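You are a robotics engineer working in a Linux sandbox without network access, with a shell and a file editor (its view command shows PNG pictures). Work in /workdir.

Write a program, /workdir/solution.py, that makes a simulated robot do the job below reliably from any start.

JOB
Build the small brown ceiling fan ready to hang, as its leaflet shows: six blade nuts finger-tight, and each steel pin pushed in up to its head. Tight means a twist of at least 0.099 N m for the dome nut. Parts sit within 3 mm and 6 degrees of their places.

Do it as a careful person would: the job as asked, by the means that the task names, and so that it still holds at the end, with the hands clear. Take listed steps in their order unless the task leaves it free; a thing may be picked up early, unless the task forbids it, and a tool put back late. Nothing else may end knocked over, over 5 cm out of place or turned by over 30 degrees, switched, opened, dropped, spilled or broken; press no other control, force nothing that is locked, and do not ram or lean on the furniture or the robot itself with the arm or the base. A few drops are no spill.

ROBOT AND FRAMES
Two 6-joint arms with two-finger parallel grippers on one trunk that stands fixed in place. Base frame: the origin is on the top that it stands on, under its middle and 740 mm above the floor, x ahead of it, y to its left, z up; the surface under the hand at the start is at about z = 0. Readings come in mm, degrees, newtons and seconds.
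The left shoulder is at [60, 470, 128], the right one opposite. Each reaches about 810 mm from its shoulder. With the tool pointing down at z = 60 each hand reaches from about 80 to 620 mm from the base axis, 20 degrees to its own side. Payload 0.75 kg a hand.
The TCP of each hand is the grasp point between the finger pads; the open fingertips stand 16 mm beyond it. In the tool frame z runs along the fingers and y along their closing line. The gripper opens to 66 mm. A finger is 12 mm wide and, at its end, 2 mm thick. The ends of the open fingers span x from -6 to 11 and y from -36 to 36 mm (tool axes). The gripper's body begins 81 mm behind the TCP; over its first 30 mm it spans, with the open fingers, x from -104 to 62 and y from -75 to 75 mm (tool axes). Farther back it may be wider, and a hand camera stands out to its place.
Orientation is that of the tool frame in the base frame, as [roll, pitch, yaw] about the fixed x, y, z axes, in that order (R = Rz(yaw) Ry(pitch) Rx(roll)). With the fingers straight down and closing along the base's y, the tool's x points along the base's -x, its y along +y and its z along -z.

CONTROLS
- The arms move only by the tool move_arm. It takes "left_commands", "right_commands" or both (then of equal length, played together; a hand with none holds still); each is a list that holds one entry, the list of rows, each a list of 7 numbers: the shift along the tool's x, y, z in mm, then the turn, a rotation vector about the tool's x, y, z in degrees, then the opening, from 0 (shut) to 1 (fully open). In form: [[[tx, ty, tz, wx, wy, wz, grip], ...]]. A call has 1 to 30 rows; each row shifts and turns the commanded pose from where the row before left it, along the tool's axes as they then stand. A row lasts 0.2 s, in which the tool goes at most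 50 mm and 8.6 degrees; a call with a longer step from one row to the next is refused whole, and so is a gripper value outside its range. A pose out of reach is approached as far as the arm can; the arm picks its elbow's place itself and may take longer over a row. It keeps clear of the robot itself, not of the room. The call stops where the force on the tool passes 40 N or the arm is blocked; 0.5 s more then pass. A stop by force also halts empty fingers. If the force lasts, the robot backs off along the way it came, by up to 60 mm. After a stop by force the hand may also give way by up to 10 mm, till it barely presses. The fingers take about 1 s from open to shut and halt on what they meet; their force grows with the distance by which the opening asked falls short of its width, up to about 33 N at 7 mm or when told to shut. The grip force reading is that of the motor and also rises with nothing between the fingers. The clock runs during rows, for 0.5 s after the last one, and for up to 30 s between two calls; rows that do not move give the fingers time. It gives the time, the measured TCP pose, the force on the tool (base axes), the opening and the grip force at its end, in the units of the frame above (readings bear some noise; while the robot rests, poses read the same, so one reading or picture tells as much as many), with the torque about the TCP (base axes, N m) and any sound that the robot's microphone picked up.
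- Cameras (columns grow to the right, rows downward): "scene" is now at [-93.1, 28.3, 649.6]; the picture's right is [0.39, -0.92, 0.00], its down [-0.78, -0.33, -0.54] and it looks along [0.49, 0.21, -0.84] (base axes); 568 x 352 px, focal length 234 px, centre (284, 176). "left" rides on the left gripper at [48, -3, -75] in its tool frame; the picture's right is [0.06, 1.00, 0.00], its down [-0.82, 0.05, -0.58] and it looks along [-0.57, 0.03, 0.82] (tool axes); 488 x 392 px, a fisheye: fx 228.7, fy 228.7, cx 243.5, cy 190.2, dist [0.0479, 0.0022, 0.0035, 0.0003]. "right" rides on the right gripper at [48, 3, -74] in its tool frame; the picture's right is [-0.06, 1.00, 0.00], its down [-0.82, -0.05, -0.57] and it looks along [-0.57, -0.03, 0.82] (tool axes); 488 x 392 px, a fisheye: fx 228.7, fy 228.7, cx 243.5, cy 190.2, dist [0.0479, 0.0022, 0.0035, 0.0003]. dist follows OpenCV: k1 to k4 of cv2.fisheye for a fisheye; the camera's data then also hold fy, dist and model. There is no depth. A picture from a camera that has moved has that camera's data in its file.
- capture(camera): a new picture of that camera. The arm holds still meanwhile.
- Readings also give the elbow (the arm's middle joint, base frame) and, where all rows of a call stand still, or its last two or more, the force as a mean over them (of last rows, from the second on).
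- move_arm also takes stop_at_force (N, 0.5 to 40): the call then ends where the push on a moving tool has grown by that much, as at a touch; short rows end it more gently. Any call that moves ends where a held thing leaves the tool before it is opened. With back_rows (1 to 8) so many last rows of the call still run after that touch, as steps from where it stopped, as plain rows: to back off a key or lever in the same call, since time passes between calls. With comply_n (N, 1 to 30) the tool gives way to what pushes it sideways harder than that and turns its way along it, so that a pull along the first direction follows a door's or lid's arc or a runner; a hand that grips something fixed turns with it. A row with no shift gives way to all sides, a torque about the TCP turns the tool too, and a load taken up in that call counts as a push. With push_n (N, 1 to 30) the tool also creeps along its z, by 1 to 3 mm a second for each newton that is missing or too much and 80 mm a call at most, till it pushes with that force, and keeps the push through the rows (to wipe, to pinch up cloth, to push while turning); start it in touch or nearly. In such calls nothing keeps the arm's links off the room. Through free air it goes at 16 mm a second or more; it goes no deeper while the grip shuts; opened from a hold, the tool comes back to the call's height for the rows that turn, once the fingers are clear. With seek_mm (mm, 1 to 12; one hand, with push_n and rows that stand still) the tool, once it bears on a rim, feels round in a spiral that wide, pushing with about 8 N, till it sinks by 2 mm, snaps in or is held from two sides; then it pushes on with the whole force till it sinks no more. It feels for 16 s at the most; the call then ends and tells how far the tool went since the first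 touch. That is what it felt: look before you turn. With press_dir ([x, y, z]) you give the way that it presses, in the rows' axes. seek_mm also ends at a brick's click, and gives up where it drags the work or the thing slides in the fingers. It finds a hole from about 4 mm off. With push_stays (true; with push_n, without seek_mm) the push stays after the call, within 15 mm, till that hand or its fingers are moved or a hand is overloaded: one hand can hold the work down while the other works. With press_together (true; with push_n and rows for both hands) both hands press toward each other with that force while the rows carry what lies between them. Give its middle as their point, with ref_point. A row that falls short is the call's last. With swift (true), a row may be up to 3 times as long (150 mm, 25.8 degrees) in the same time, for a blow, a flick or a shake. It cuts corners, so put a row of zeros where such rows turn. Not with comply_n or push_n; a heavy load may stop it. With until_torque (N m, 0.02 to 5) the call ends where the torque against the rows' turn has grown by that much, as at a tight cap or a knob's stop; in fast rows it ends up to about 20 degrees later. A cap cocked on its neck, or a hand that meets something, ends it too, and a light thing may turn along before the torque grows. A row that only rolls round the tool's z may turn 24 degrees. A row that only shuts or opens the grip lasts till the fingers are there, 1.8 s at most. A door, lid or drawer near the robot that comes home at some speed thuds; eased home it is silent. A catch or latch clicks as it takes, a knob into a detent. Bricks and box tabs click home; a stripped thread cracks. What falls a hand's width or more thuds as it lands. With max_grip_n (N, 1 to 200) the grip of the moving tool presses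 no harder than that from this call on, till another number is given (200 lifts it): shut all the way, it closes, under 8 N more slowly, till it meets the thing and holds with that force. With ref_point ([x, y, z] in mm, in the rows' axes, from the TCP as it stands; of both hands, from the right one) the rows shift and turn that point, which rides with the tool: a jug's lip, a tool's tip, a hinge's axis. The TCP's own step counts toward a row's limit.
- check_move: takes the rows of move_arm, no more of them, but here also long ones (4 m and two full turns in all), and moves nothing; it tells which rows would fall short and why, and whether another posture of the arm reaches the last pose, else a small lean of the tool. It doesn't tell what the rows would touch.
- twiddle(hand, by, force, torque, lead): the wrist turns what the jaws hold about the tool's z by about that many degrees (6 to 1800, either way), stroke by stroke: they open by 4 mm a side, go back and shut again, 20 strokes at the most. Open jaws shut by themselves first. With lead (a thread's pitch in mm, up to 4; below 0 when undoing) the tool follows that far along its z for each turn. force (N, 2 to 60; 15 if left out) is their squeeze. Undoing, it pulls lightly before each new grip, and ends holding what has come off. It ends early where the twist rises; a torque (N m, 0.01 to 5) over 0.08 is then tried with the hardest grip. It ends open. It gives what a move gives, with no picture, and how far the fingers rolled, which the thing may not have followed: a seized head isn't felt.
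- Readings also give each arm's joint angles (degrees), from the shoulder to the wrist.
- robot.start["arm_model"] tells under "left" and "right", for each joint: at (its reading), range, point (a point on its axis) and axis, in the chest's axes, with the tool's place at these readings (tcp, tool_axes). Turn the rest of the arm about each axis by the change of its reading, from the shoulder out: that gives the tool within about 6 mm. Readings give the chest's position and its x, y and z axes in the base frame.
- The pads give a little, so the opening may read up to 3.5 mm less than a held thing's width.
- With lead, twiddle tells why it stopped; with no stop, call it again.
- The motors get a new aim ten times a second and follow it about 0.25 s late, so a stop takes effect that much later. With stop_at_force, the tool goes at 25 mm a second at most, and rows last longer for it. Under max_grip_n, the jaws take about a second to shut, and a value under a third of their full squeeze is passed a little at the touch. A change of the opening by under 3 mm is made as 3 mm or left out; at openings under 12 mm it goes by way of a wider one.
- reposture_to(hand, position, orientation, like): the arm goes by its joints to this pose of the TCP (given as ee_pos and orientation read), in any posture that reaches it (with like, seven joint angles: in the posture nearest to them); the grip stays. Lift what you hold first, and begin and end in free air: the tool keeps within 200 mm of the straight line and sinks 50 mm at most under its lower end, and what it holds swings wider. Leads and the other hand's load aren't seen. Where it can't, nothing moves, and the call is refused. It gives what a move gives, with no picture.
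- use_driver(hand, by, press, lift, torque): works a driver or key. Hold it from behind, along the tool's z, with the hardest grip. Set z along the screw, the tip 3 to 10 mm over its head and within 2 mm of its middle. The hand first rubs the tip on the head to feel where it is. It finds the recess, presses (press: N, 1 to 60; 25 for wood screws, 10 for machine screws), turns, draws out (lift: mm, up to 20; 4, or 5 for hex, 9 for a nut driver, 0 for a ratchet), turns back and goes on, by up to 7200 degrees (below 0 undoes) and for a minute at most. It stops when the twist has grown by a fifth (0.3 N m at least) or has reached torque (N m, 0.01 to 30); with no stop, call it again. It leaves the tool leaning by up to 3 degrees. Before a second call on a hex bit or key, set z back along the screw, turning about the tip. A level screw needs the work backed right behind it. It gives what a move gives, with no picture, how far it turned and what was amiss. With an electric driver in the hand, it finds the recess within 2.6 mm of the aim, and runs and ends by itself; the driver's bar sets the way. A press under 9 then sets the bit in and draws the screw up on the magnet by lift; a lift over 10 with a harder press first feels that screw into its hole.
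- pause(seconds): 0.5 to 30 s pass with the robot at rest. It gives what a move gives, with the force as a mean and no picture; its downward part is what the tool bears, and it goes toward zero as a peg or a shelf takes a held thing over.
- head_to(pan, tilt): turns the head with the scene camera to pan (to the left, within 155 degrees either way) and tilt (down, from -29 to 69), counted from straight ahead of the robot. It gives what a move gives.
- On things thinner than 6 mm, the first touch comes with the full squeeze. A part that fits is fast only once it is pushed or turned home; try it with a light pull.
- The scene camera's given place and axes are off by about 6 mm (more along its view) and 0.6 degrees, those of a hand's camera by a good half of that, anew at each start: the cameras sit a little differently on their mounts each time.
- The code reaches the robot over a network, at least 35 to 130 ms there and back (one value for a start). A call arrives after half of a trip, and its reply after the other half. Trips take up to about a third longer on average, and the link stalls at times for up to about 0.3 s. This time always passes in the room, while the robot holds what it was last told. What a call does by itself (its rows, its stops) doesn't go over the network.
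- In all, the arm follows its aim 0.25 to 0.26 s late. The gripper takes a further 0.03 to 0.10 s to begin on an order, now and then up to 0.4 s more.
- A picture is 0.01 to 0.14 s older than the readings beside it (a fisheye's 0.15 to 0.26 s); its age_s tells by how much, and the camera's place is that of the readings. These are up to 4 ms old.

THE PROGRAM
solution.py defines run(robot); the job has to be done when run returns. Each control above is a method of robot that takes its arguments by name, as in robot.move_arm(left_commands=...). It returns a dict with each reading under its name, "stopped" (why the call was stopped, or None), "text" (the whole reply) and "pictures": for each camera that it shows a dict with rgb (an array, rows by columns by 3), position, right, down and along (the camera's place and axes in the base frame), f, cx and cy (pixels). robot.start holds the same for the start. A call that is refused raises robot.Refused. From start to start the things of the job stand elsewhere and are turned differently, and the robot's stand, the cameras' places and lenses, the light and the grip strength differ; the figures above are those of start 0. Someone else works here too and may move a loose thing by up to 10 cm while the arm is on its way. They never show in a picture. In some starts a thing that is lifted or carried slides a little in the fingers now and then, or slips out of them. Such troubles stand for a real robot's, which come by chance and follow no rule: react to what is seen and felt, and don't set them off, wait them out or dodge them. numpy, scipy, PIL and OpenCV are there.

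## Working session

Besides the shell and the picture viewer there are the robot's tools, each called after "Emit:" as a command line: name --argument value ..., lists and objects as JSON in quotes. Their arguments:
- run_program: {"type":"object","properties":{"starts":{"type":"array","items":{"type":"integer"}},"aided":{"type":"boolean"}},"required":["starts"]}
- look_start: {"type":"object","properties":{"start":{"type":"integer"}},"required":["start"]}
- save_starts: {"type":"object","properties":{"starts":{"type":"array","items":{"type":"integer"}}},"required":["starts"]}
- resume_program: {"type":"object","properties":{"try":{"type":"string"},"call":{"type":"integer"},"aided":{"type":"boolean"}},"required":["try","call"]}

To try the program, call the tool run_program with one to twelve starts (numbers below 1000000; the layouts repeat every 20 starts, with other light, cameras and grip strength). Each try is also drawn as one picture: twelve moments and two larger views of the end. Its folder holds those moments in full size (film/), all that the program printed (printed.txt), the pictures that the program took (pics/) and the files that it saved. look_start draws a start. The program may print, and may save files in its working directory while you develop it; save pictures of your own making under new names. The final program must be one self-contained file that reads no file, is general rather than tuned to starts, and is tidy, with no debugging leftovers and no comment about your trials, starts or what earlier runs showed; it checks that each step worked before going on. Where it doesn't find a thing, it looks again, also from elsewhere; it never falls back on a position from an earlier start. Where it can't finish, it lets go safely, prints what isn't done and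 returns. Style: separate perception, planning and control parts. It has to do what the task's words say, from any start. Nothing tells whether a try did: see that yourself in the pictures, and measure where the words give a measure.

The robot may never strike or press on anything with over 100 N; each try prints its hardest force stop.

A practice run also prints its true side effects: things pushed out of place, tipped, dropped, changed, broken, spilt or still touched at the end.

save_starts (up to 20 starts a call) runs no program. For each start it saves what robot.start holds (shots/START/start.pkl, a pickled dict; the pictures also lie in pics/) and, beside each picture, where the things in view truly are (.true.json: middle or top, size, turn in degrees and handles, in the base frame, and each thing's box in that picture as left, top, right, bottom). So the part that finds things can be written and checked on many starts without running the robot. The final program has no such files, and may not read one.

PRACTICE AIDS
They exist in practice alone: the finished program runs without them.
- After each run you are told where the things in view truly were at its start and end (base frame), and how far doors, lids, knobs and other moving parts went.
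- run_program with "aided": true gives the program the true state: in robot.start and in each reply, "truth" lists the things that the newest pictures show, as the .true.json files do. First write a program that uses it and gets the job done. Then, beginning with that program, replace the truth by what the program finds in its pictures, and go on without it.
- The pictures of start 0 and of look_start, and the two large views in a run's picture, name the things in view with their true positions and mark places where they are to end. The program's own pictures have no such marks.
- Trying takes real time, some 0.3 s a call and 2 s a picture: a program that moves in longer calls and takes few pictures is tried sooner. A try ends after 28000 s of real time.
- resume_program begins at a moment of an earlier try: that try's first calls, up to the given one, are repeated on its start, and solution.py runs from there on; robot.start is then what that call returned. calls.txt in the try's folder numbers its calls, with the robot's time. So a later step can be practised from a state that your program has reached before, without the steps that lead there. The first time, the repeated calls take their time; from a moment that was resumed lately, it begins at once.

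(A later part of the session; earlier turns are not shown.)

View /workdir/view/a.png

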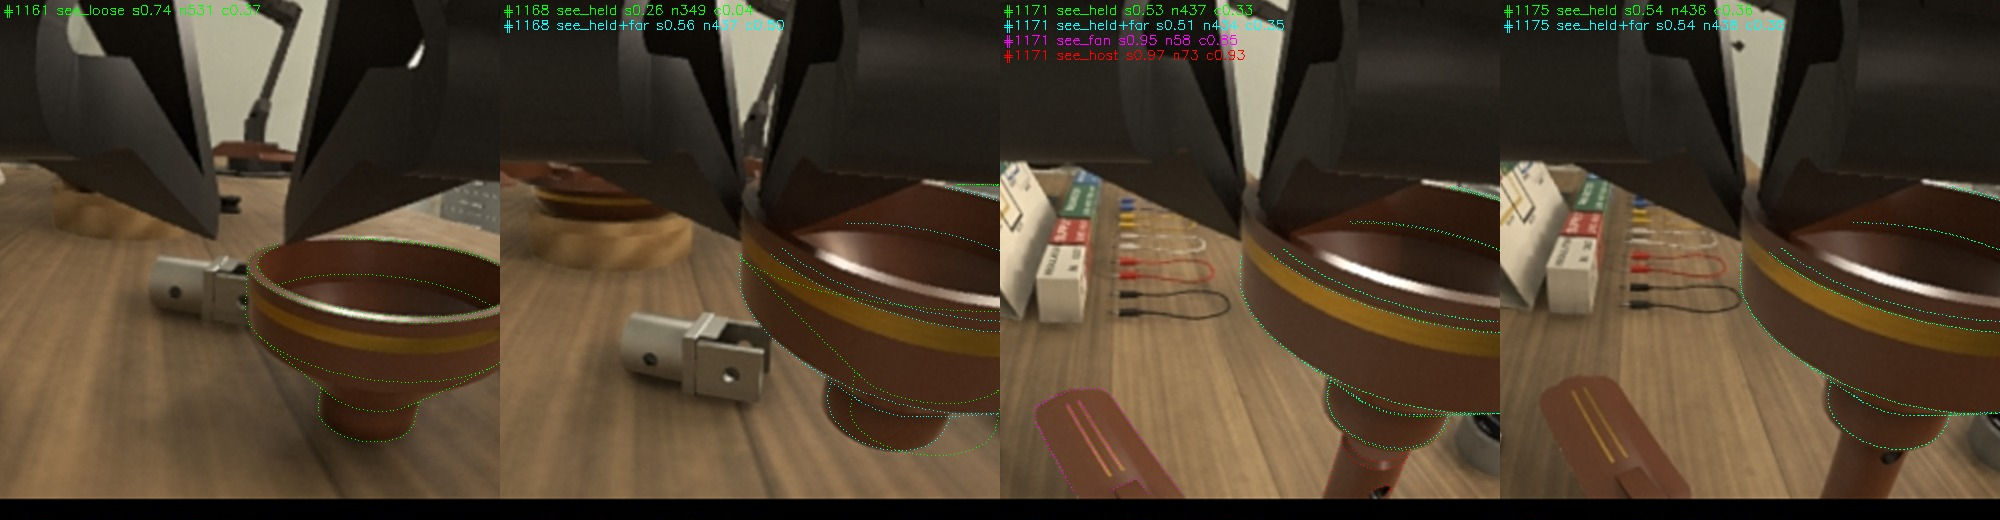

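```bash
cd /workdir; ls; wc -l src/*.py; cat src/k_job.py
```

```text
dbg_048.jpg
dbg_078.jpg
dbg_204.jpg
dbg_333.jpg
dev
pics
runs
shots
solution.py
src
start0
tools
view
   234 src/a_geometry.py
   180 src/b_parts.py
   328 src/c_vision.py
   189 src/d_chain.py
   198 src/e_scene.py
   176 src/f_planning.py
   274 src/g_grasps.py
   210 src/h_control.py
   191 src/i_survey.py
   347 src/j_handling.py
   574 src/k_job.py
  2901 total


# ======================================================================================
# The job: the leaflet's steps, each checked before the next
# ======================================================================================

STROKE, PITCH, NUT_OPENING, LIGHT_GRIP, FIRM_GRIP = 300.0, 1.25, 25.0, 6, 24
LEAST_TWIST, AIMED_TWIST, SWING = 0.135, 0.17, 5.0
MAST = [Lump(drum((46, 95), (46, 230)), 100), Lump(drum((20, 230), (20, 335)), 100)]


def is_home(width):
    """Whether the opening of a pinch is that of a host with a pin's head against it."""
    return PINCHED - 3.5 < width < PINCHED + 1.1


class Fetching(Handling):
    """Gets parts into the left hand, and moves those aside that would be in the way or out of its reach."""

    def __init__(self, robot):
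        super().__init__(robot)
        self.open_joints, self.berth = [joint for joint, _ in BLADE_JOINTS], []

    def persist(self, step, *arguments, tries=9):
        """Do a step, and after a trouble clear up and do it again, now and then with a fresh grasp."""
        for attempt in range(tries):
            try:
                self.find_lost()
                return step(*arguments)
            except (Trouble, self.robot.Refused) as trouble:
                print(f"trouble: {trouble}")
                if attempt == tries - 1:
                    raise Trouble(str(trouble))
                if isinstance(trouble, Missing):
                    self.forget(trouble.thing)
                for arm in (self.left, self.right):
                    if not arm.at_home:
                        self.withdraw(arm)
                    if arm.hold and attempt % 3 == 2:
                        arm.hold.mounts = False

    def find_lost(self):
        while self.lost:
            thing = self.lost.pop()
            self.search(thing.kind, thing.middle)
            self.go_home(self.right)

    def shadow(self, joints, droops=(0, 10)):
        """The lumps that blades will fill, level or drooping, with some room round them."""
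        poses = [self.motor.T @ joint.seat @ shift(2, y) @ turn(y=droop)
                 for joint in joints for y in (-3, 3) for droop in droops]
        return [(lump, T) for T in poses for lump in BLADE.lumps]

    def outlook(self, kind, joints):
        """What may stand in the hand's way by the time a part is wanted: some blades, and the parts on the rod."""
        mast = [(lump, self.motor.T) for lump in MAST if kind not in (BLADE, NUT, ROD)]
        return mast + (self.shadow(joints, [0]) if kind is not BLADE else [])

    def plan(self, arm, thing, ends):
        start = Place(thing.T, thing.kind.period)
        return plan_transfer(arm.planner, thing.kind, start, ends, self.room.obstacles([thing]), arm.q)

    def holds(self, thing, obstacles):
        """Pairs of an arm and a stance in which it can take a part."""
        return ((arm, s) for arm in (self.left, self.right) for s in ways_to_take(arm.planner, thing, obstacles, arm.q))

    def handy(self, kind, spot, obstacles):
        """Whether the left hand could take a part from a spot in a good grasp for mounting it."""
        grasps = [grasp for grasp in GRASPS[kind] if grasp.mounts and grasp.cost < 0.4]
        return any(stances_at(self.left.planner, kind, [Place(spot.T, kind.period)], obstacles, self.left.q, grasps))

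    def choose_berth(self):
        """Pick the spot at which the right hand can lay a blade down for the left one."""
        room, fan = self.room, self.shadow(self.open_joints)
        lumps = room.fixtures + room.boards + room.holders + lumps_of([self.motor]) + fan
        right, obstacles, self.berth = self.right, Obstacles(lumps), room.fixtures
        for spot in itertools.islice(free_spots(BLADE, np.eye(4), lumps, self.motor.T[:3, 3] * (0.5, 0, 0)), 30):
            if (best_stance(right.planner, BLADE, [spot], GRASPS[BLADE][0], obstacles, right.q)
                    and self.handy(BLADE, spot, obstacles)):
                self.berth = [(lump, spot.T) for lump in BLADE.lumps]
                return

    def move_to(self, thing, holds, spots):
        """Take a part to the first of the spots that one of the holds allows. Tells whether there was one."""
        obstacles = self.room.obstacles([thing])
        for spot in spots if holds else ():
            options = [(first.cost + last.cost + 2 * (arm is self.right), arm) for arm, first in holds
                       for last in stances_at(arm.planner, thing.kind, [spot], obstacles, arm.q, [first.grasp])]
            if options:
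                self.relocate(min(options, key=lambda option: option[0])[1], thing, spot)
                return True
        return False

    def park(self, thing, depth=0):
        """Move a part to a free spot from which the left arm can take it, and stand it up if it has fallen.

        A fallen part may have to be turned round as it lies first, or what keeps the hands off it moved away.
        """
        room, kind, arm = self.room, thing.kind, self.left
        holds = list(self.holds(thing, room.obstacles([thing])))
        lumps = self.taken_room(thing) + lumps_of([thing] if kind is not BLADE else [])
        later = room.obstacles([thing], self.outlook(kind, self.open_joints))
        best, *fallen = bare_rests(kind)

        def handy_spots():
            spots = itertools.islice(free_spots(kind, best, lumps, thing.T[:3, 3]), 40)
            return (spot for spot in spots if self.handy(kind, spot, later))

        if self.move_to(thing, holds, handy_spots()):
            return
        if holds and fallen and tilt_of(thing.T) > 30:
            grasps = [s.grasp for s in stances_at(arm.planner, kind, list(handy_spots()), later, arm.q)]
            rest = min(fallen, key=lambda T: np.abs(np.abs(T[2, :3]) - np.abs(thing.T[2, :3])).sum())
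            spots = itertools.islice(free_spots(kind, rest, lumps, thing.T[:3, 3]), 250)
            if self.move_to(thing, holds, (spot for spot in spots
                                           if any(stances_at(arm.planner, kind, [spot], later, arm.q, grasps)))):
                return
        others = sorted((t for t in room.loose() if t is not thing), key=lambda t: distance(t.T, thing.T))
        for rank, other in enumerate(others if depth < 2 else []):
            if holds:
                hinders = kind is BLADE and other.kind is not BLADE and Obstacles(self.berth).gap_to(other) < 12
            else:
                hinders = rank < 5 and any(self.holds(thing, room.obstacles([thing, other])))
            if hinders:
                return self.park(other, depth + 1)
        self.shove(thing)

    def shove(self, thing):
        """Push a part that no grasp helps with into the open, and look where it has got to."""
        for arm in (self.left, self.right):
            plan = plan_shove(arm.planner, thing, self.room.obstacles([thing]))
            if plan:
                break
        else:
            raise Trouble(f"no way to move the {thing.kind.name} aside")
        tool, way = plan
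        if arm is self.right:
            self.call_right_arm()
        arm.open_to(0)
        self.go_to(arm, tool @ shift(z=-APPROACH))
        arm.line(tool, 6)
        arm.line(moved(tool, way), 4, touching=True, stop_at_force=12)
        thing.T = moved(thing.T, 0.9 * (arm.tool - tool)[:3, 3] * (1, 1, 0))
        arm.line(arm.tool @ shift(z=-APPROACH), 8, touching=True)
        self.forget(thing)
        self.find_lost()

    def taken_room(self, thing):
        """The lumps among which a part has to be laid down. The berth is kept for blades that are out of reach."""
        room = self.room
        berth = self.berth if thing.kind is not BLADE and room.loose(BLADE) else []
        return (room.fixtures + room.boards + room.holders + lumps_of(room.others(thing))
                + self.shadow(self.open_joints) + berth)

    def relocate(self, arm, thing, spot):
        if arm is self.right:
            self.call_right_arm()
        plan = self.plan(arm, thing, [spot])
        if not plan:
            raise Trouble(f"no way to move the {thing.kind.name} aside")
        self.take(arm, thing, plan[0])
        self.put(arm, plan[1])
        self.go_home(self.right)

    def put_down(self, arm):
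        """Lay whatever a hand holds on a free spot."""
        room, thing = self.room, arm.hold.thing
        lumps, obstacles = self.taken_room(thing), room.obstacles([thing])
        for rest in bare_rests(thing.kind):
            for spot in itertools.islice(free_spots(thing.kind, rest, lumps, thing.T[:3, 3]), 60):
                stance = best_stance(arm.planner, thing.kind, [spot], arm.hold.grasp, obstacles, arm.q)
                if stance:
                    return self.put(arm, stance)
        raise Trouble(f"no room to put the {thing.kind.name} down")

    def empty_hands(self):
        for arm in (self.right, self.left):
            if arm.hold:
                self.put_down(arm)
            self.go_home(self.right)

    def clear_for(self, joint):
        """Move aside what a blade would cover."""
        self.empty_hands()
        room, shadow = self.room, Obstacles(self.shadow([joint]))

        def covered(thing):
            gap = shadow.gap_to(thing)
            later = room.obstacles(room.loose(), self.outlook(thing.kind, [joint]))
            return gap < 8 or gap < 120 and not any(ways_to_take(self.left.planner, thing, later, self.left.q))

        for _ in range(len(room.things)):
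            thing = next((t for t in room.loose() if t.kind is not BLADE and covered(t)), None)
            if not thing:
                return
            self.park(thing)

    def fetch(self, joint, host):
        """Take a part for a joint. Gives its seat in the host's frame, turned as the hand can best reach it."""
        arm, kind, ends = self.left, joint.kind, [joint.place(host)]

        def turned_seat(stance):
            return joint.seat @ pose(R=(inv(ends[0].T) @ stance.T)[:3, :3])

        if arm.hold and arm.hold.thing.kind is kind and arm.hold.mounts:
            stance = best_stance(arm.planner, kind, ends, arm.hold.grasp, self.room.obstacles([arm.hold.thing]), arm.q)
            if stance:
                return turned_seat(stance)
        self.empty_hands()
        for _ in range(5):
            things = self.room.loose(kind) or self.search(kind)
            if not things:
                raise Trouble(f"no {kind.name} is to be found")
            covered = Obstacles(self.shadow(self.open_joints) or self.room.fixtures)
            things.sort(key=lambda t: covered.gap_to(t) if kind is NUT else np.linalg.norm(t.middle - arm.chain.shoulder))
            for thing in things:
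                if kind is ROD and tilt_of(thing.T) < 10:
                    self.find_holes(thing)
                plan = self.plan(arm, thing, ends)
                if plan:
                    self.take(arm, thing, plan[0])
                    return turned_seat(plan[1])
            self.park(things[0])
        raise Trouble(f"no way to fetch the {kind.name}")

    def find_holes(self, rod):
        """Look at the standing rod from several sides to tell which way its cross holes run."""
        views = [self.look_at(self.left, apply(rod.T, (0, 0, 60)), 150, ranked(yaw, 45)) for yaw in (-125, -65)]
        rod.T = drilled(rod.T, ROD_BORES, [view for view in views if view], range(0, 180, 2))


class Assembly(Fetching):
    """Builds the fan."""

    def __init__(self, robot):
        super().__init__(robot)
        self.seated, self.done, self.friction = {}, [], [0.065]

    def host_of(self, joint):
        return next(t for t in self.room.things if t.fitted and t.kind is joint.host)

    def seat(self, joint, thing, proud=0.0):
        """Count a part as one of the fan's."""
        host, A = self.host_of(joint), carried(inv(joint.seat))
        thing.T = host.T @ moved(joint.seat, proud * joint.way)
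        thing.fitted, thing.play = True, joint.play + A @ host.play @ A.T
        self.seated[joint] = thing

    def measure(self, joint, view, seen):
        """Where a part sits, from its seat on the host as seen and in the seat's axes; None if it does not show."""
        thing, seat, way = self.seated[joint], seen @ joint.seat, joint.seat[:3, :3].T @ joint.way
        near, far = (joint.play + np.diag(np.r_[s * way, 0, 0, spin * (joint.period == 180)] ** 2)
                     for s, spin in ((1.5, 2), (8, 12)))
        guess = seat @ inv(self.host_of(joint).T @ joint.seat) @ thing.T
        found = fit_near_or_far(thing.kind.mesh, guess, near, far, view, blockers_of(self.room.others(thing)))
        return difference(seat, found.T) if convincing(found, thing.kind) else None

    def inspect(self, joint):
        """Measure a part, from further sides if need be. One that shows from none counts as missing."""
        arm, host = self.left, self.host_of(joint)
        for side in (joint.side, (-40, 45), (-100, 30)):
            target = apply(host.T @ joint.seat, (0, 0, 12))
            view = self.look_at(arm, target, 130, ranked(*side)) if side else arm.look()
            off = view and self.measure(joint, view, self.see_host(host, view))
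            if off is not None:
                return off
        raise Missing(self.seated.pop(joint))

    def reseat(self, joint, off, short=-2.5):
        """Take hold of a part that sits proud or turned, and bring it that near to its seat."""
        arm, thing, host = self.left, self.seated[joint], self.host_of(joint)
        thing.T = nudged(host.T @ joint.seat, off)
        place, obstacles = joint.place(host, 3), self.room.obstacles([thing])
        place.T = thing.T
        stances = [best_stance(arm.planner, thing.kind, [place], grasp, obstacles, arm.q, carrying=False)
                   for grasp in GRASPS[thing.kind] if grasp.mounts]
        if not any(stances):
            raise Trouble(f"the {thing.kind.name} cannot be reached to set it right")
        stance = min(filter(None, stances), key=lambda s: s.cost + s.grasp.cost)
        goal = host.T @ joint.seat @ inv(thing.T) @ stance.T
        self.take(arm, thing, stance)
        try:
            arm.line(pose(thing.T[:3, 3], goal[:3, :3]) @ inv(arm.hold.T), 3, touching=True)
            self.advance(arm, goal, unit(place.way), short)
        finally:
            self.let_go(arm)
            self.seat(joint, thing, max(short, 0))

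    def bring(self, joint):
        """Fetch a part and put it on. One that slips from the fingers on the way in may have dropped into place."""
        arm, host = self.left, self.host_of(joint)
        seat = self.fetch(joint, host)
        thing = arm.hold.thing
        try:
            (self.insert_pin if joint.kind is PIN else self.insert)(arm, joint, host, seat)
        except Missing:
            if np.linalg.norm((thing.T - host.T @ seat)[:3, 3]) > joint.depth + 1:
                raise
        except Jammed:
            self.line_up_holes(host)
            raise
        self.let_go(arm)
        self.seat(joint, thing, joint.depth - PIN_INSIDE if joint.kind is PIN else 0)

    def set_right(self, joint):
        """See that a part is down on its seat and, where its turn matters, square."""
        for attempt in range(4):
            off = self.inspect(joint)
            proud = joint.seat[:3, :3] @ off[:3] @ joint.way
            twist = abs(off[5]) if joint.period == 180 else 0
            if proud < {ROD: 2.5, SHACKLE: 2.5, REEL: 3.5}.get(joint.kind, 5.5) + 0.5 * attempt and twist < 4 + attempt:
                return self.seat(joint, self.seated[joint])
            self.reseat(joint, off)
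        raise Trouble(f"the {joint.kind.name} does not sit in its place")

    def line_up_holes(self, host):
        """Lay the pin aside, and set right the parts that it has to pass."""
        self.empty_hands()
        if host.kind is ROD:
            self.find_holes(host)
            host.T = host.T @ turn(z=180 * (host.T[:3, 0] @ self.motor.T[:3, 0] < 0))
        for joint in [joint for joint in self.seated if joint.kind in (host.kind, REEL)]:
            self.set_right(joint)

    def pinch(self, bore, attitude, edge, wide, turning):
        """Close the fingertips on a pin's head and on the far side of its host. Gives the opening that is left.

        The far finger stays where it is and backs the host, so the fan is not pushed over. A good hold is then turned
        by that angle, less the twist that the tilted pads give, with a swing to either side that leaves the pinned
        parts in the middle of their play.
        """
        arm = self.left
        tool = pinching(bore, attitude, edge, wide)
        arm.line(tool @ shift(z=-8), 8)
        arm.settle(tool @ shift(z=-8), FINGERTIP * EZ, -tool[:3, 2], 1.0)
        arm.line(tool, 3)
        arm.settle(tool, FINGERTIP * EZ, bore[:3, 1], 0.7, slack=0.5)
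        for width in np.arange(FULL_OPENING - 7, PINCHED - 5, -5):
            arm.grip = width / FULL_OPENING
            arm.line(pinching(bore, attitude, edge, max(width - 2, PINCHED)), 3, touching=True, max_grip_n=200)
            if arm.width > width + 2.5:
                break
        width, held = arm.open_to(arm.width - 6), arm.tool
        turning -= 0.35 * wrap(heading(tool[:3, 1]) - heading(bore[:3, 1]), 180)
        for swing in (SWING, -SWING, 0) if is_home(width) else ():
            arm.line(turned(held, turning + swing, bore[:3, 3]), 3, touching=True)
        arm.open_to(width + 18)
        arm.line(arm.tool @ shift(z=-APPROACH), 8)
        return width

    def press_home(self, joint):
        """Pinch a pin till it is seen to be in, with its host square. Tells whether it needed any pinch.

        The fingertips must take its head but let its point pass, which the opening shows. A pin that stands far out
        lets its head hang, so the fingers reach deeper for it.
        """
        arm, pin, host = self.left, self.seated[joint], self.host_of(joint)
        height, edge, pinched = shift(z=joint.seat[2, 3]), PINCH_EDGE, False
        for attempt in range(7):
            attitude = pinch_attitude(arm.planner, host.T @ height, joint.lean, self.room.obstacles([pin]))
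            arm.grip = 1.0
            self.go_to(arm, pinching(host.T @ height, attitude, edge + APPROACH, PINCH_WIDE))
            view = arm.look()
            seen = self.see_host(host, view)
            off = self.measure(joint, view, seen)
            twist = difference(host.T, seen)[5] if host.kind is SHACKLE else 0
            proud = (0 if pinched else PIN_LENGTH - PIN_INSIDE) if off is None else -off[2]
            if proud < 1.4 + 0.2 * attempt and abs(twist) < 3.4 + 0.3 * attempt:
                self.seat(joint, pin)
                return attempt > 0
            if proud > 23.5:
                self.reseat(joint, off, 10)
                continue
            bore, skew = pose((seen @ height)[:3, 3], host.T[:3, :3]), twist
            if off is not None:
                skew = np.clip(heading(apply(inv(bore) @ seen @ joint.seat, off[:3])) - 90, -15, 15)
            hanging, wide = proud > 17.5, max(PINCH_WIDE, 2 * proud + 14)
            width = self.pinch(bore @ turn(z=skew), attitude, edge - 3 * hanging, wide, -skew)
            pinched = is_home(width)
            if pinched:
                self.seat(joint, pin)
            elif width < PINCHED and off is None:
                self.inspect(joint)
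            edge += 1.5 * np.sign(width - PINCHED) * (not pinched and not hanging)
        raise Trouble("the pin does not go in up to its head")

    def mount(self, joint):
        if joint not in self.seated:
            self.bring(joint)
        return (self.press_home if joint.kind is PIN else self.set_right)(joint)

    def set_nut(self, joint, goal):
        """Lower the held nut onto its stud. Tells whether the hand has kept its line on the way down."""
        arm = self.left
        self.poise(arm, goal, (joint.depth + 2.5) * EZ, joint.tip, 0.55)
        self.advance(arm, goal, EZ, joint.depth - 4.5)
        return np.linalg.norm((arm.hold.thing.T - goal)[:2, 3]) < 1.4

    def turn_in(self, joint):
        """Give the held nut a first turn, seen from two opposite sides. Gives its place from its seat.

        A nut that is cocked on its stud drags the motor round; then the turn ends early and gives None.
        """
        arm, nut, views = self.left, self.left.hold.thing, []
        for angle in (STROKE - 180, 180):
            before = self.motor.T
            arm.roll(angle, rest=1)
            view = arm.look()
            self.see_held(arm, view)
            to_motor = inv(self.see_fan(view))
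            if abs(difference(before, self.motor.T)[5]) > 2.5:
                return None
            view.T = to_motor @ view.T
            views.append(view)
        blockers = apply(inv(self.motor.T), blockers_of(self.room.others(nut)))
        found = fit(NUT.mesh, [on_table(to_motor @ nut.T, 1.2, 2, 1.5, 1.5)], views, blockers)
        return (found.T - joint.seat)[:3, 3]

    def start_nut(self, joint):
        """Set a nut on its stud with the wrist wound back, and see that it takes to the thread."""
        arm, motor = self.left, self.motor
        seat = self.fetch(joint, motor)
        nut = arm.hold.thing
        seat = seat @ turn(z=arm.chain.solve(motor.T @ seat @ inv(arm.hold.T))[5] + STROKE / 2)
        for attempt in range(6):
            arm.open_to(0, max_grip_n=FIRM_GRIP)
            goal = self.align(arm, joint, motor, seat) @ seat
            if self.set_nut(joint, goal):
                wound, off = arm.q[5], self.turn_in(joint)
                limits = (1.3 + 0.1 * attempt, joint.depth - 0.8 + 0.12 * attempt)
                if off is not None and np.linalg.norm(off[:2]) < limits[0] and off[2] < limits[1]:
                    arm.carry(None)
                    self.seat(joint, nut, joint.depth - 3)
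                    return arm.relax()
                arm.roll(wound - 15 - arm.q[5])
            self.back_off(arm, joint, goal, EZ)
        arm.hold.mounts = False
        raise Trouble("the nut does not take to its stud")

    def sight_nut(self, joint):
        """Look at a nut from between the open fingers. Gives its seat, turned as the nut is, and its height over it."""
        arm, nut = self.left, self.seated[joint]
        over = pose(nut.T[:3, 3] + (FINGERTIP + 8) * EZ, pointing())
        if distance(arm.tool, over) > 15:
            over = over @ turn(z=-STROKE / 2 - arm.chain.solve(over)[5])
            arm.grip = NUT_OPENING / FULL_OPENING
            self.go_to(arm, moved(over, APPROACH * EZ))
            arm.line(moved(over, 6 * EZ), 8)
        height = (nut.T - self.motor.T @ joint.seat)[2, 3]
        for angle in (0, 90, 180):
            arm.roll(angle - STROKE / 2 - arm.q[5], NUT_OPENING, rest=1)
            view = arm.look()
            seat = self.see_fan(view) @ joint.seat
            guesses = [on_table(moved(seat, height * EZ) @ turn(z=yaw), 0.5, 6, 2.0, 0.5) for yaw in range(0, 60, 15)]
            found = fit(NUT.mesh, guesses, [view], blockers_of(self.room.others(nut)))
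            if convincing(found, NUT) and found.contrast > 0.25:
                break
        else:
            raise Missing(self.seated.pop(joint))
        height = max(0.0, (found.T - seat)[2, 3])
        nut.T = moved(self.motor.T @ joint.seat, height * EZ)
        return pose((*found.T[:2, 3], seat[2, 3]), level(found.T)[:3, :3]), height

    def close_in(self, seat, tips, pad):
        """Bring the open fingers beside a nut's flats, with their tips that high over the seat."""
        arm = self.left
        yaw = heading(-arm.tool[:3, 0])
        yaw += wrap(heading(seat[:3, 0]) - yaw, NUT.period) if pad else 0
        tool = pose(apply(seat, tips * EZ), pointing(yaw)) @ shift(-pad, 0, -FINGERTIP)
        if pad:
            arm.line(moved(tool, 2.5 * EZ), 3)
        arm.settle(tool, FINGERTIP * EZ, EZ, 0.7, slack=0.3)
        arm.relax()

    def run_down(self, joint, seat, height):
        """Give a nut some long, light strokes. Tells whether it has met the blade."""
        arm, nut = self.left, self.seated[joint]
        self.close_in(seat, max(height + 1.7, 4.9), 0)
        for stroke in range(3):
            if stroke:
                arm.roll(-STROKE / 2 - arm.q[5], NUT_OPENING - 4)
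                self.friction.append(-arm.twist)
            pace = dict(rate=24, until_torque=0.08) if height > 3 else dict(rate=12, until_torque=0.04)
            stopped = arm.roll(STROKE / 2 - arm.q[5], 0, max_grip_n=LIGHT_GRIP, **pace)
            height = max(0.0, height - PITCH * (arm.q[5] + STROKE / 2) / 360)
            nut.T = moved(self.motor.T @ joint.seat, height * EZ)
            if stopped:
                return True
        return False

    def tighten(self, joint, seat):
        """Grip a nut hard and turn it in small steps. Tells whether it became tight."""
        arm, nut = self.left, self.seated[joint]
        self.close_in(seat, 2.8, 4)
        width, twists = arm.open_to(0, max_grip_n=200), [0.0, 0.0]
        for _ in range(18):
            arm.roll(2.5, rest=2)
            twists.append(arm.twist - np.median(self.friction))
            width = min(width, arm.width)
            if np.mean(twists[-3:]) > AIMED_TWIST or arm.width > width + 0.7:
                break
        nut.T = pose((self.motor.T @ joint.seat)[:3, 3], level(arm.tool)[:3, :3])
        arm.relax()
        arm.open_to(NUT_OPENING)
        return np.convolve(twists, np.ones(3) / 3, "valid").max() > LEAST_TWIST

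    def screw_on(self, joint):
        if joint not in self.seated:
            self.start_nut(joint)
        arm, met = self.left, self.seated[joint].firm
        for _ in range(12):
            seat, height = self.sight_nut(joint)
            if met and height < 3 and self.tighten(joint, seat):
                self.seated[joint].firm = True
                return arm.line(moved(arm.tool, APPROACH * EZ), 9)
            met = self.run_down(joint, seat, height)
        raise Trouble("the nut does not become tight")

    def check_blade(self, joint):
        """See that a blade lies level under its nuts."""
        blade, seat = self.seated[joint], self.motor.T @ joint.seat
        view = self.look_at(self.left, apply(seat, (60, 0, 0)), 220, ranked(heading(seat[:3, 0]) + 90, 15))
        seen = self.see_fan(view) @ joint.seat
        found = fit(BLADE.mesh, [(seen, joint.play)], [view], blockers_of(self.room.others(blade)))
        off = difference(seen, found.T)
        if not convincing(found, BLADE) or np.linalg.norm(off[3:]) > 5:
            raise Trouble("the blade does not lie level")
        blade.T, blade.firm = nudged(self.motor.T @ joint.seat, off), True

    def fix_blade(self, joint, nuts):
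        self.persist(self.clear_for, joint)
        self.persist(self.mount, joint)
        self.open_joints.remove(joint)
        blade = self.seated[joint]
        blade.T = blade.T @ shift(x=14) @ turn(y=9) @ shift(x=-14)
        for nut in nuts + nuts[:1]:
            self.persist(self.screw_on, nut)
            self.seat(joint, blade)
        self.persist(self.check_blade, joint)
        self.done += [joint, *nuts]

    def check_pins(self, first, second):
        """Work on one of the shackle's pins may ease the other out. See to them in turn till one needs nothing."""
        for joint in (first, second) * 2:
            if not self.mount(joint):
                return

    def build(self):
        self.persist(self.survey, tries=3)
        self.choose_berth()
        for joint, nuts in BLADE_JOINTS:
            self.fix_blade(joint, nuts)
        for joint in HANGER_JOINTS:
            self.persist(self.mount, joint)
            self.done.append(joint)
        self.persist(self.check_pins, HANGER_JOINTS[-3], HANGER_JOINTS[-1], tries=3)

    def finish(self):
        """Leave the hands empty and clear of the work."""
        for step in (self.empty_hands, lambda: self.go_home(self.left)):
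            try:
                self.persist(step, tries=2)
            except Trouble as trouble:
                print(f"could not clear the hands: {trouble}")


def run(robot):
    job = Assembly(robot)
    try:
        job.build()
    except Trouble as trouble:
        joints = [j for joint, nuts in BLADE_JOINTS for j in (joint, *nuts)] + HANGER_JOINTS
        print(f"Stopped, as {trouble}. Not done:", ", ".join(j.kind.name for j in joints if j not in job.done))
    job.finish()
```

```bash
cd /workdir; cat src/j_handling.py
```

```text
# ======================================================================================
# Control: taking, carrying and leaving parts under the eye of the hand's camera
# ======================================================================================

PADS = shift(4, 0, 8)
TRIALS = ((0, 0), (0, 0), (1.3, 0), (-1.3, 0), (0, 1.3), (0, -1.3))
PIN_INSIDE, PIN_DROOP = 24.0, 0.5
MOUTH_PROBES = ((0, 1.7), (0, -1.5), (-1.8, 0.6), (1.8, 0.6), (0, 3.2))
BORE_PROBES = ((-1.8, 0), (1.8, 0), (0, 1.8), (0, -1.8), (-3.2, 0), (3.2, 0))


class Missing(Trouble):
    """A part is not where it was thought to be."""

    def __init__(self, thing):
        super().__init__(f"the {thing.kind.name} is not where it was")
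        self.thing = thing


class Jammed(Trouble):
    """A pin does not pass, so the holes may be out of line."""


class Hold:
    """A part in the fingers: its pose in the tool's axes with the doubt about it, and the opening that it makes."""

    def __init__(self, thing, grasp, seen, width):
        self.thing, self.grasp, self.width, self.mounts = thing, grasp, width, grasp.mounts
        slid = difference(PADS, seen @ grasp.T @ PADS) * (1, 0, 1, 0, 1, 0)
        self.T = nudged(PADS, slid) @ inv(PADS) @ inv(grasp.T)
        self.pivot = 0.3 if thing.kind is NUT else 1.0
        self.C = spread([0.8, 0.5, 0.8, 0.8, 2.5 * self.pivot, 3 if thing.kind is ROD else 1], PADS, self.T)

    @property
    def skin(self):
        return apply(self.T, self.thing.kind.skin)

    @property
    def slid(self):
        """How the part has shifted and turned between the pads, from where the grasp should have it."""
        return difference(PADS, self.T @ self.grasp.T @ PADS)


def fit_near_or_far(mesh, T, near, far, view, blockers=None):
    """A fit within the near covariance, unless one within the far covariance is clearly better."""
    found = fit(mesh, [(T, near)], [view], blockers)
    if found.support < 0.8:
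        other = fit(mesh, [(T, far)], [view], blockers, keep=3)
        if other.score > found.score + 0.07 and other.count > 0.75 * found.count:
            return other
    return found


def convincing(found, kind):
    return found.support > 0.55 * kind.clarity and found.count > 20


class Handling(Workshop):
    """Moves parts about."""

    def go_to(self, arm, tool):
        q = arm.planner.posture(tool)
        if q is None:
            raise Trouble("a pose is out of reach")
        self.move(arm, q)

    def see_loose(self, thing, view, doubt=2.5):
        """Fit a resting part near where it is thought to be."""
        round_ = not thing.kind.period and abs(thing.T[2, 2]) > 0.99
        guesses = [on_table(thing.T, doubt, 0.1 if round_ else 4)]
        found = fit(thing.kind.mesh, guesses, [view], blockers_of(self.room.others(thing)))
        if convincing(found, thing.kind) and found.support + 0.5 * found.contrast > 0.75 * thing.kind.clarity:
            thing.T = found.T
        elif not thing.confirmed:
            raise Missing(thing)
        thing.confirmed = False

    def see_held(self, arm, view):
        hold, tool = arm.hold, arm.tool
        self.feel_held(arm)
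        near = hold.C + spread([0.3, 0.05, 0.3, 0.1, hold.pivot, 0.1], PADS, hold.T)
        far = hold.C + spread([3, 0.3, 4, 0.5, 2.5 if hold.thing.kind is PIN else 7, 1], PADS, hold.T)
        far[2, 2] += 10 ** 2 * (hold.thing.kind is ROD)
        blockers = blockers_of(self.room.others(hold.thing))
        found = fit_near_or_far(hold.thing.kind.mesh, tool @ hold.T, near, far, view, blockers)
        if found.support > 0.45 * hold.thing.kind.clarity:
            hold.T, hold.C = inv(tool) @ found.T, found.C
        hold.thing.T = tool @ hold.T

    @staticmethod
    def feel_held(arm):
        hold = arm.hold
        hold.thing.T = arm.tool @ hold.T
        if arm.width < hold.width - min(3.0, 0.5 * hold.width):
            raise Missing(hold.thing)

    def see_fan(self, view):
        """Follow the fan over the table. Gives the motor's pose as it seems here, with the arm's own errors."""
        firm, motor = [t for t in self.room.things if t.firm], self.motor.T
        error = spread([0.5] * 3 + [0.15] * 3, view.T, motor)
        near, far = (error + spread([s, s, 0, 0, 0, s]) for s in (1.2, 5))
        mesh = sum((t.kind.mesh.at(inv(motor) @ t.T) for t in firm), Mesh())
        found = fit_near_or_far(mesh, motor, near, far, view, blockers_of(self.room.others(*firm)))
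        if not convincing(found, MOTOR) or found.count < 60:
            return motor
        change = level(found.T) @ inv(motor)
        for thing in self.room.things:
            if thing.fitted:
                thing.T = change @ thing.T
        return found.T

    def see_host(self, host, view):
        """The pose of a part of the fan as it seems here."""
        guess = self.see_fan(view) @ inv(self.motor.T) @ host.T
        if host.firm:
            return guess
        C = host.play + spread([0.7] * 3 + [0.15] * 3, view.T, guess)
        found = fit(host.kind.mesh, [(guess, C)], [view], blockers_of(self.room.others(host)))
        return found.T if convincing(found, host.kind) else guess

    def take(self, arm, thing, stance):
        """Grasp a part. A resting one is sighted from close by first, and lifted afterwards.

        The table is mapped by the left arm, so where the right one sees a part a little off, it is that arm which errs.
        """
        grasp, turning, before = stance.grasp, inv(thing.T) @ stance.T, thing.T
        arm.grip = grasp.opening / FULL_OPENING
        self.go_to(arm, moved(stance.tool, stance.back))
        if not thing.fitted:
            self.see_loose(thing, arm.look(), 2.5 if arm is self.left else 4)
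            off = apply(before, grasp.point) - apply(thing.T, grasp.point)
            if arm is self.right and np.linalg.norm(off) < 12:
                arm.calibration.base, thing.T = moved(arm.calibration.base, off), moved(thing.T, off)
            elif np.linalg.norm(off) > 7:
                raise Trouble(f"the {thing.kind.name} has moved")
        tool, back = thing.T @ turning @ grasp.T, unit(stance.back)
        arm.line(moved(tool, stance.back / 2), 9, rest=0)
        arm.line(moved(tool, 4 * back), 7)
        arm.settle(moved(tool, 4 * back), (0, 0, 12), back, 0.6)
        arm.line(moved(arm.tool, back * ((tool - arm.tool)[:3, 3] @ back)), 3, touching=True)
        if thing.kind is NUT and grasp.mounts and abs(difference(tool, arm.tool)[0]) > 0.8:
            arm.settle(moved(tool, 0.7 * back), (0, 0, 12), back, 0.6, tries=3)
        width = arm.open_to(0, max_grip_n=SQUEEZE.get(thing.kind, 200))
        if not max(grasp.width - 3.5, 0.3 * grasp.width) < width < grasp.width + 1:
            arm.open_to(grasp.opening)
            raise Missing(thing)
        thing.T = thing.T @ turning
        arm.carry(Hold(thing, grasp, inv(arm.tool) @ thing.T, width))
        if not thing.fitted:
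            arm.line(moved(arm.tool, stance.way), 8)
            self.see_held(arm, arm.look())

    def put(self, arm, stance):
        """Lay the held part on the table; squarely even if it has slid in the fingers, where the hand has the room."""
        thing = arm.hold.thing
        self.go_to(arm, moved(stance.tool, stance.way))
        self.see_held(arm, arm.look())
        tool = stance.T @ inv(arm.hold.T)
        if arm.planner.least_gap([moved(tool, stance.way), tool], self.room.obstacles([thing]), arm.width) < -1.5:
            tool = stance.tool
        lowest = min(apply(tool, hand_skin(arm.width)[0])[:, 2].min() - 1.5, apply(tool, arm.hold.skin)[:, 2].min())
        goal = moved(tool @ arm.hold.T, -lowest * EZ)
        arm.line(moved(goal, 0.3 * stance.way) @ inv(arm.hold.T), 8, rest=0)
        arm.line(moved(goal, 5 * EZ) @ inv(arm.hold.T), 4)
        self.advance(arm, goal, EZ, -1)
        self.let_go(arm, stance.back)
        thing.T = moved(stance.T, (thing.T - stance.T)[:3, 3] * (1, 1, 0))
        self.see_loose(thing, arm.look())

    def align(self, arm, joint, host, seat):
        """Hold the part at the joint's peek, as pictures show it and its host. Gives the host's pose."""
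        hold = arm.hold

        def tool(T):
            return T @ pose(joint.peek) @ seat @ inv(hold.T)

        def make_sure():
            last = host.T @ moved(seat, joint.short * joint.way) @ inv(hold.T)
            gap = arm.planner.least_gap([last], self.room.obstacles([hold.thing]), arm.width)
            if gap < -4 or joint.kind is NUT and (np.abs(hold.slid) > (2, 2, 3.5, 6, 6, 20)).any():
                hold.mounts = False
                raise Trouble(f"the {joint.kind.name} has slid in the fingers")

        make_sure()
        self.go_to(arm, tool(host.T))
        for _ in range(3):
            view = arm.look()
            self.see_held(arm, view)
            make_sure()
            seen = self.see_host(host, view)
            aim = moved(tool(host.T), ((seen - host.T) @ seat)[:3, 3])
            step = difference(arm.tool, aim)
            if np.linalg.norm(step[:3]) < 6 and np.linalg.norm(step[3:]) < 4:
                break
            arm.line(aim)
        return seen

    @staticmethod
    def poise(arm, goal, way, point, within=0.6):
        """Stop the held part short of its place by that way, with a point of it exactly in line."""
        tool = moved(goal, way) @ inv(arm.hold.T)
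        arm.line(moved(tool, 6 * unit(way)), 9, rest=0, touching=True)
        arm.line(tool, 4)
        arm.settle(tool, apply(arm.hold.T, point), way, within)

    def advance(self, arm, goal, way, short):
        """Go straight on against a way till the held part is that short of its place. Gives the distance left."""
        left = self.left_to(arm, goal, way)
        guard = {"stop_at_force": 24} if left > short + 12 else {}
        arm.line(moved(arm.tool, way * (short - left)), 3 if abs(left - short) < 20 else 5, touching=True, **guard)
        return self.left_to(arm, goal, way)

    def left_to(self, arm, goal, way):
        self.feel_held(arm)
        return (arm.hold.thing.T - goal)[:3, 3] @ way

    def back_off(self, arm, joint, goal, way):
        arm.relax()
        self.advance(arm, goal, way, joint.peek @ joint.way)

    def insert(self, arm, joint, host, seat):
        """Slide the held part onto its seat, in stages. Where it does not go in, back off and aim anew."""
        way = host.T[:3, :3] @ joint.way
        across = unit(np.cross(way, arm.tool[:3, 1]))
        stages = [(joint.depth - 6, 3.3)] + [(joint.depth - 15, 5)] * (joint.depth > 20)
        stages.append((-2.5, min(10, joint.depth / 2.3)))
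        for a, b in TRIALS:
            seen = self.align(arm, joint, host, seat)
            goal = moved(seen @ seat, a * across + b * np.cross(way, across))
            self.poise(arm, goal, (joint.depth + 3) * way, joint.tip)
            for short, allowance in stages:
                self.advance(arm, goal, way, short)
                self.see_held(arm, arm.look())
                if (apply(arm.hold.thing.T, joint.tip) - apply(goal, joint.tip)) @ way > short + allowance:
                    break
            else:
                return
            self.back_off(arm, joint, goal, way)
        raise Trouble(f"the {joint.kind.name} does not go in")

    def see_rocking(self, view, bore, guess, sway):
        """Fit the parts round a pin's bore as one body, which may have rocked that far. Gives the bore's pose."""
        near = [t for t in self.room.things if t.fitted and np.linalg.norm(t.middle - bore[:3, 3]) < 125]
        mesh = sum((t.kind.mesh.at(inv(bore) @ t.T) for t in near), Mesh())
        foot = self.motor.T @ shift(z=60)
        rocking = np.degrees(sway / distance(foot, bore))
        C = spread([0.8, 0.5 + 0.4 * sway, 0.2, rocking, 0.2, 1], foot, bore)
        C += spread([0.3] * 3 + [0.1] * 3, view.T, bore)
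        return fit(mesh, [(guess, C)], [view], blockers_of(self.room.others(*near)), keep=3).T

    def insert_pin(self, arm, joint, host, seat):
        """Set the held pin into its hole, deep enough to stay there.

        The host shows poorly from behind the pin, so the aim keeps near to where the motor puts the hole.
        """
        way, height = host.T[:3, :3] @ joint.way, shift(z=seat[2, 3])
        for _ in range(3):
            seen = self.align(arm, joint, host, seat)
            off = difference(host.T @ height, seen @ height)
            if abs(off[5]) > 14:
                break
            bore = nudged(host.T @ height, np.clip(off, -1.2, 1.2) * (0.8, 0.5, 0.5, 0, 0, 0))
            goal, mouth = (moved(bore @ turn(z=s * off[5]) @ inv(height) @ seat, PIN_DROOP * EZ) for s in (0, 0.6))
            mouth[:3, :3] = goal[:3, :3]
            self.poise(arm, mouth, (joint.depth + 3) * way, joint.tip)
            upright = self.see_rocking(arm.look(), host.T @ height, bore, 1.5)
            if self.feed_pin(arm, host.T @ height, upright, mouth, goal):
                return
            self.back_off(arm, joint, goal, way)
        raise Jammed("the pin does not go in")

    def feed_pin(self, arm, bore, upright, mouth, goal):
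        """Work the held pin in at the mouth, then along the bore's proper line, which turns a twisted host back.

        The fan rocks under a light push, so each step counts only as far as the fan has not given way to it. The pin
        wriggles so as not to jam, and where it makes no headway it probes beside its line. Tells whether it got in.
        """
        across, way = bore[:3, 0], bore[:3, 1]
        probes, aside, deepest, wriggle = {False: list(MOUTH_PROBES), True: list(BORE_PROBES)}, np.zeros(3), 2.0, 1.2

        def go(line, left, lift=0.0, rest=0):
            arm.line(moved(line, aside + left * way + lift * EZ) @ inv(arm.hold.T), 3, rest=rest, touching=True)

        self.advance(arm, mouth, way, PIN_LENGTH - 6.5)
        for _ in range(16):
            left = self.left_to(arm, goal, way)
            rocked = self.see_rocking(arm.look(), bore, moved(upright, -3 * way), 4)
            sway = max((upright - rocked)[:3, 3] @ way, 0)
            inside = PIN_LENGTH - left - sway
            entered = bool(inside > 3.5)
            if sway > 2.5:
                left = self.advance(arm, goal, way, left + sway - 1)
                wriggle = min(wriggle + 0.9 * entered, 4)
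            if inside > PIN_INSIDE - 3.5:
                return True
            if inside > deepest + 1.5:
                lefts = np.linspace(left, max(left - 10, PIN_LENGTH - PIN_INSIDE), 4)[1:]
                for step, lift in zip(lefts, (wriggle, -wriggle, 0)):
                    go(goal, step, lift, rest=int(lift == 0))
                deepest = inside
            elif probes[entered]:
                a, b = probes[entered].pop(0)
                aside = a * across + b * EZ
                go(goal if entered else mouth, PIN_LENGTH - inside + 1.5, rest=1)
                go(goal if entered else mouth, PIN_LENGTH - inside - 6.5, rest=1)
            else:
                break
        return False

    @staticmethod
    def let_go(arm, back=None):
        hold = arm.hold
        hold.thing.T = arm.tool @ hold.T
        arm.carry(None)
        arm.relax()
        arm.open_to(hold.grasp.opening)
        arm.line(arm.tool @ shift(z=-APPROACH) if back is None else moved(arm.tool, back), 8)

    def withdraw(self, arm):
        """After a trouble, take the hand out from among the parts by the freest straight way."""
        if arm.hold:
            arm.open_to(0)
            try:
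                self.feel_held(arm)
            except Missing:
                self.forget(arm.hold.thing)
                arm.hold = None
        arm.carry(arm.hold)
        obstacles, tool = self.room.obstacles([arm.hold and arm.hold.thing]), arm.tool
        load = arm.hold and arm.hold.skin

        def room(way):
            postures = [arm.planner.posture(moved(tool, s * way)) for s in (0.25, 0.5, 1)]
            return sum(-99 if q is None else arm.planner.gap(q, obstacles, arm.width, load) for q in postures)

        arm.relax()
        ways = [APPROACH * unit(way) for way in (EZ, -tool[:3, 2], EZ - tool[:3, 2])] + [0 * EZ]
        if arm.hold and arm.hold.thing.kind is PIN:
            ways.append(-APPROACH * arm.hold.thing.T[:3, 2])
        arm.line(moved(tool, max(ways[::-1], key=room)), 6, touching=True)

    def forget(self, thing):
        if thing in self.room.things:
            self.room.things.remove(thing)
            self.lost.append(thing)
```

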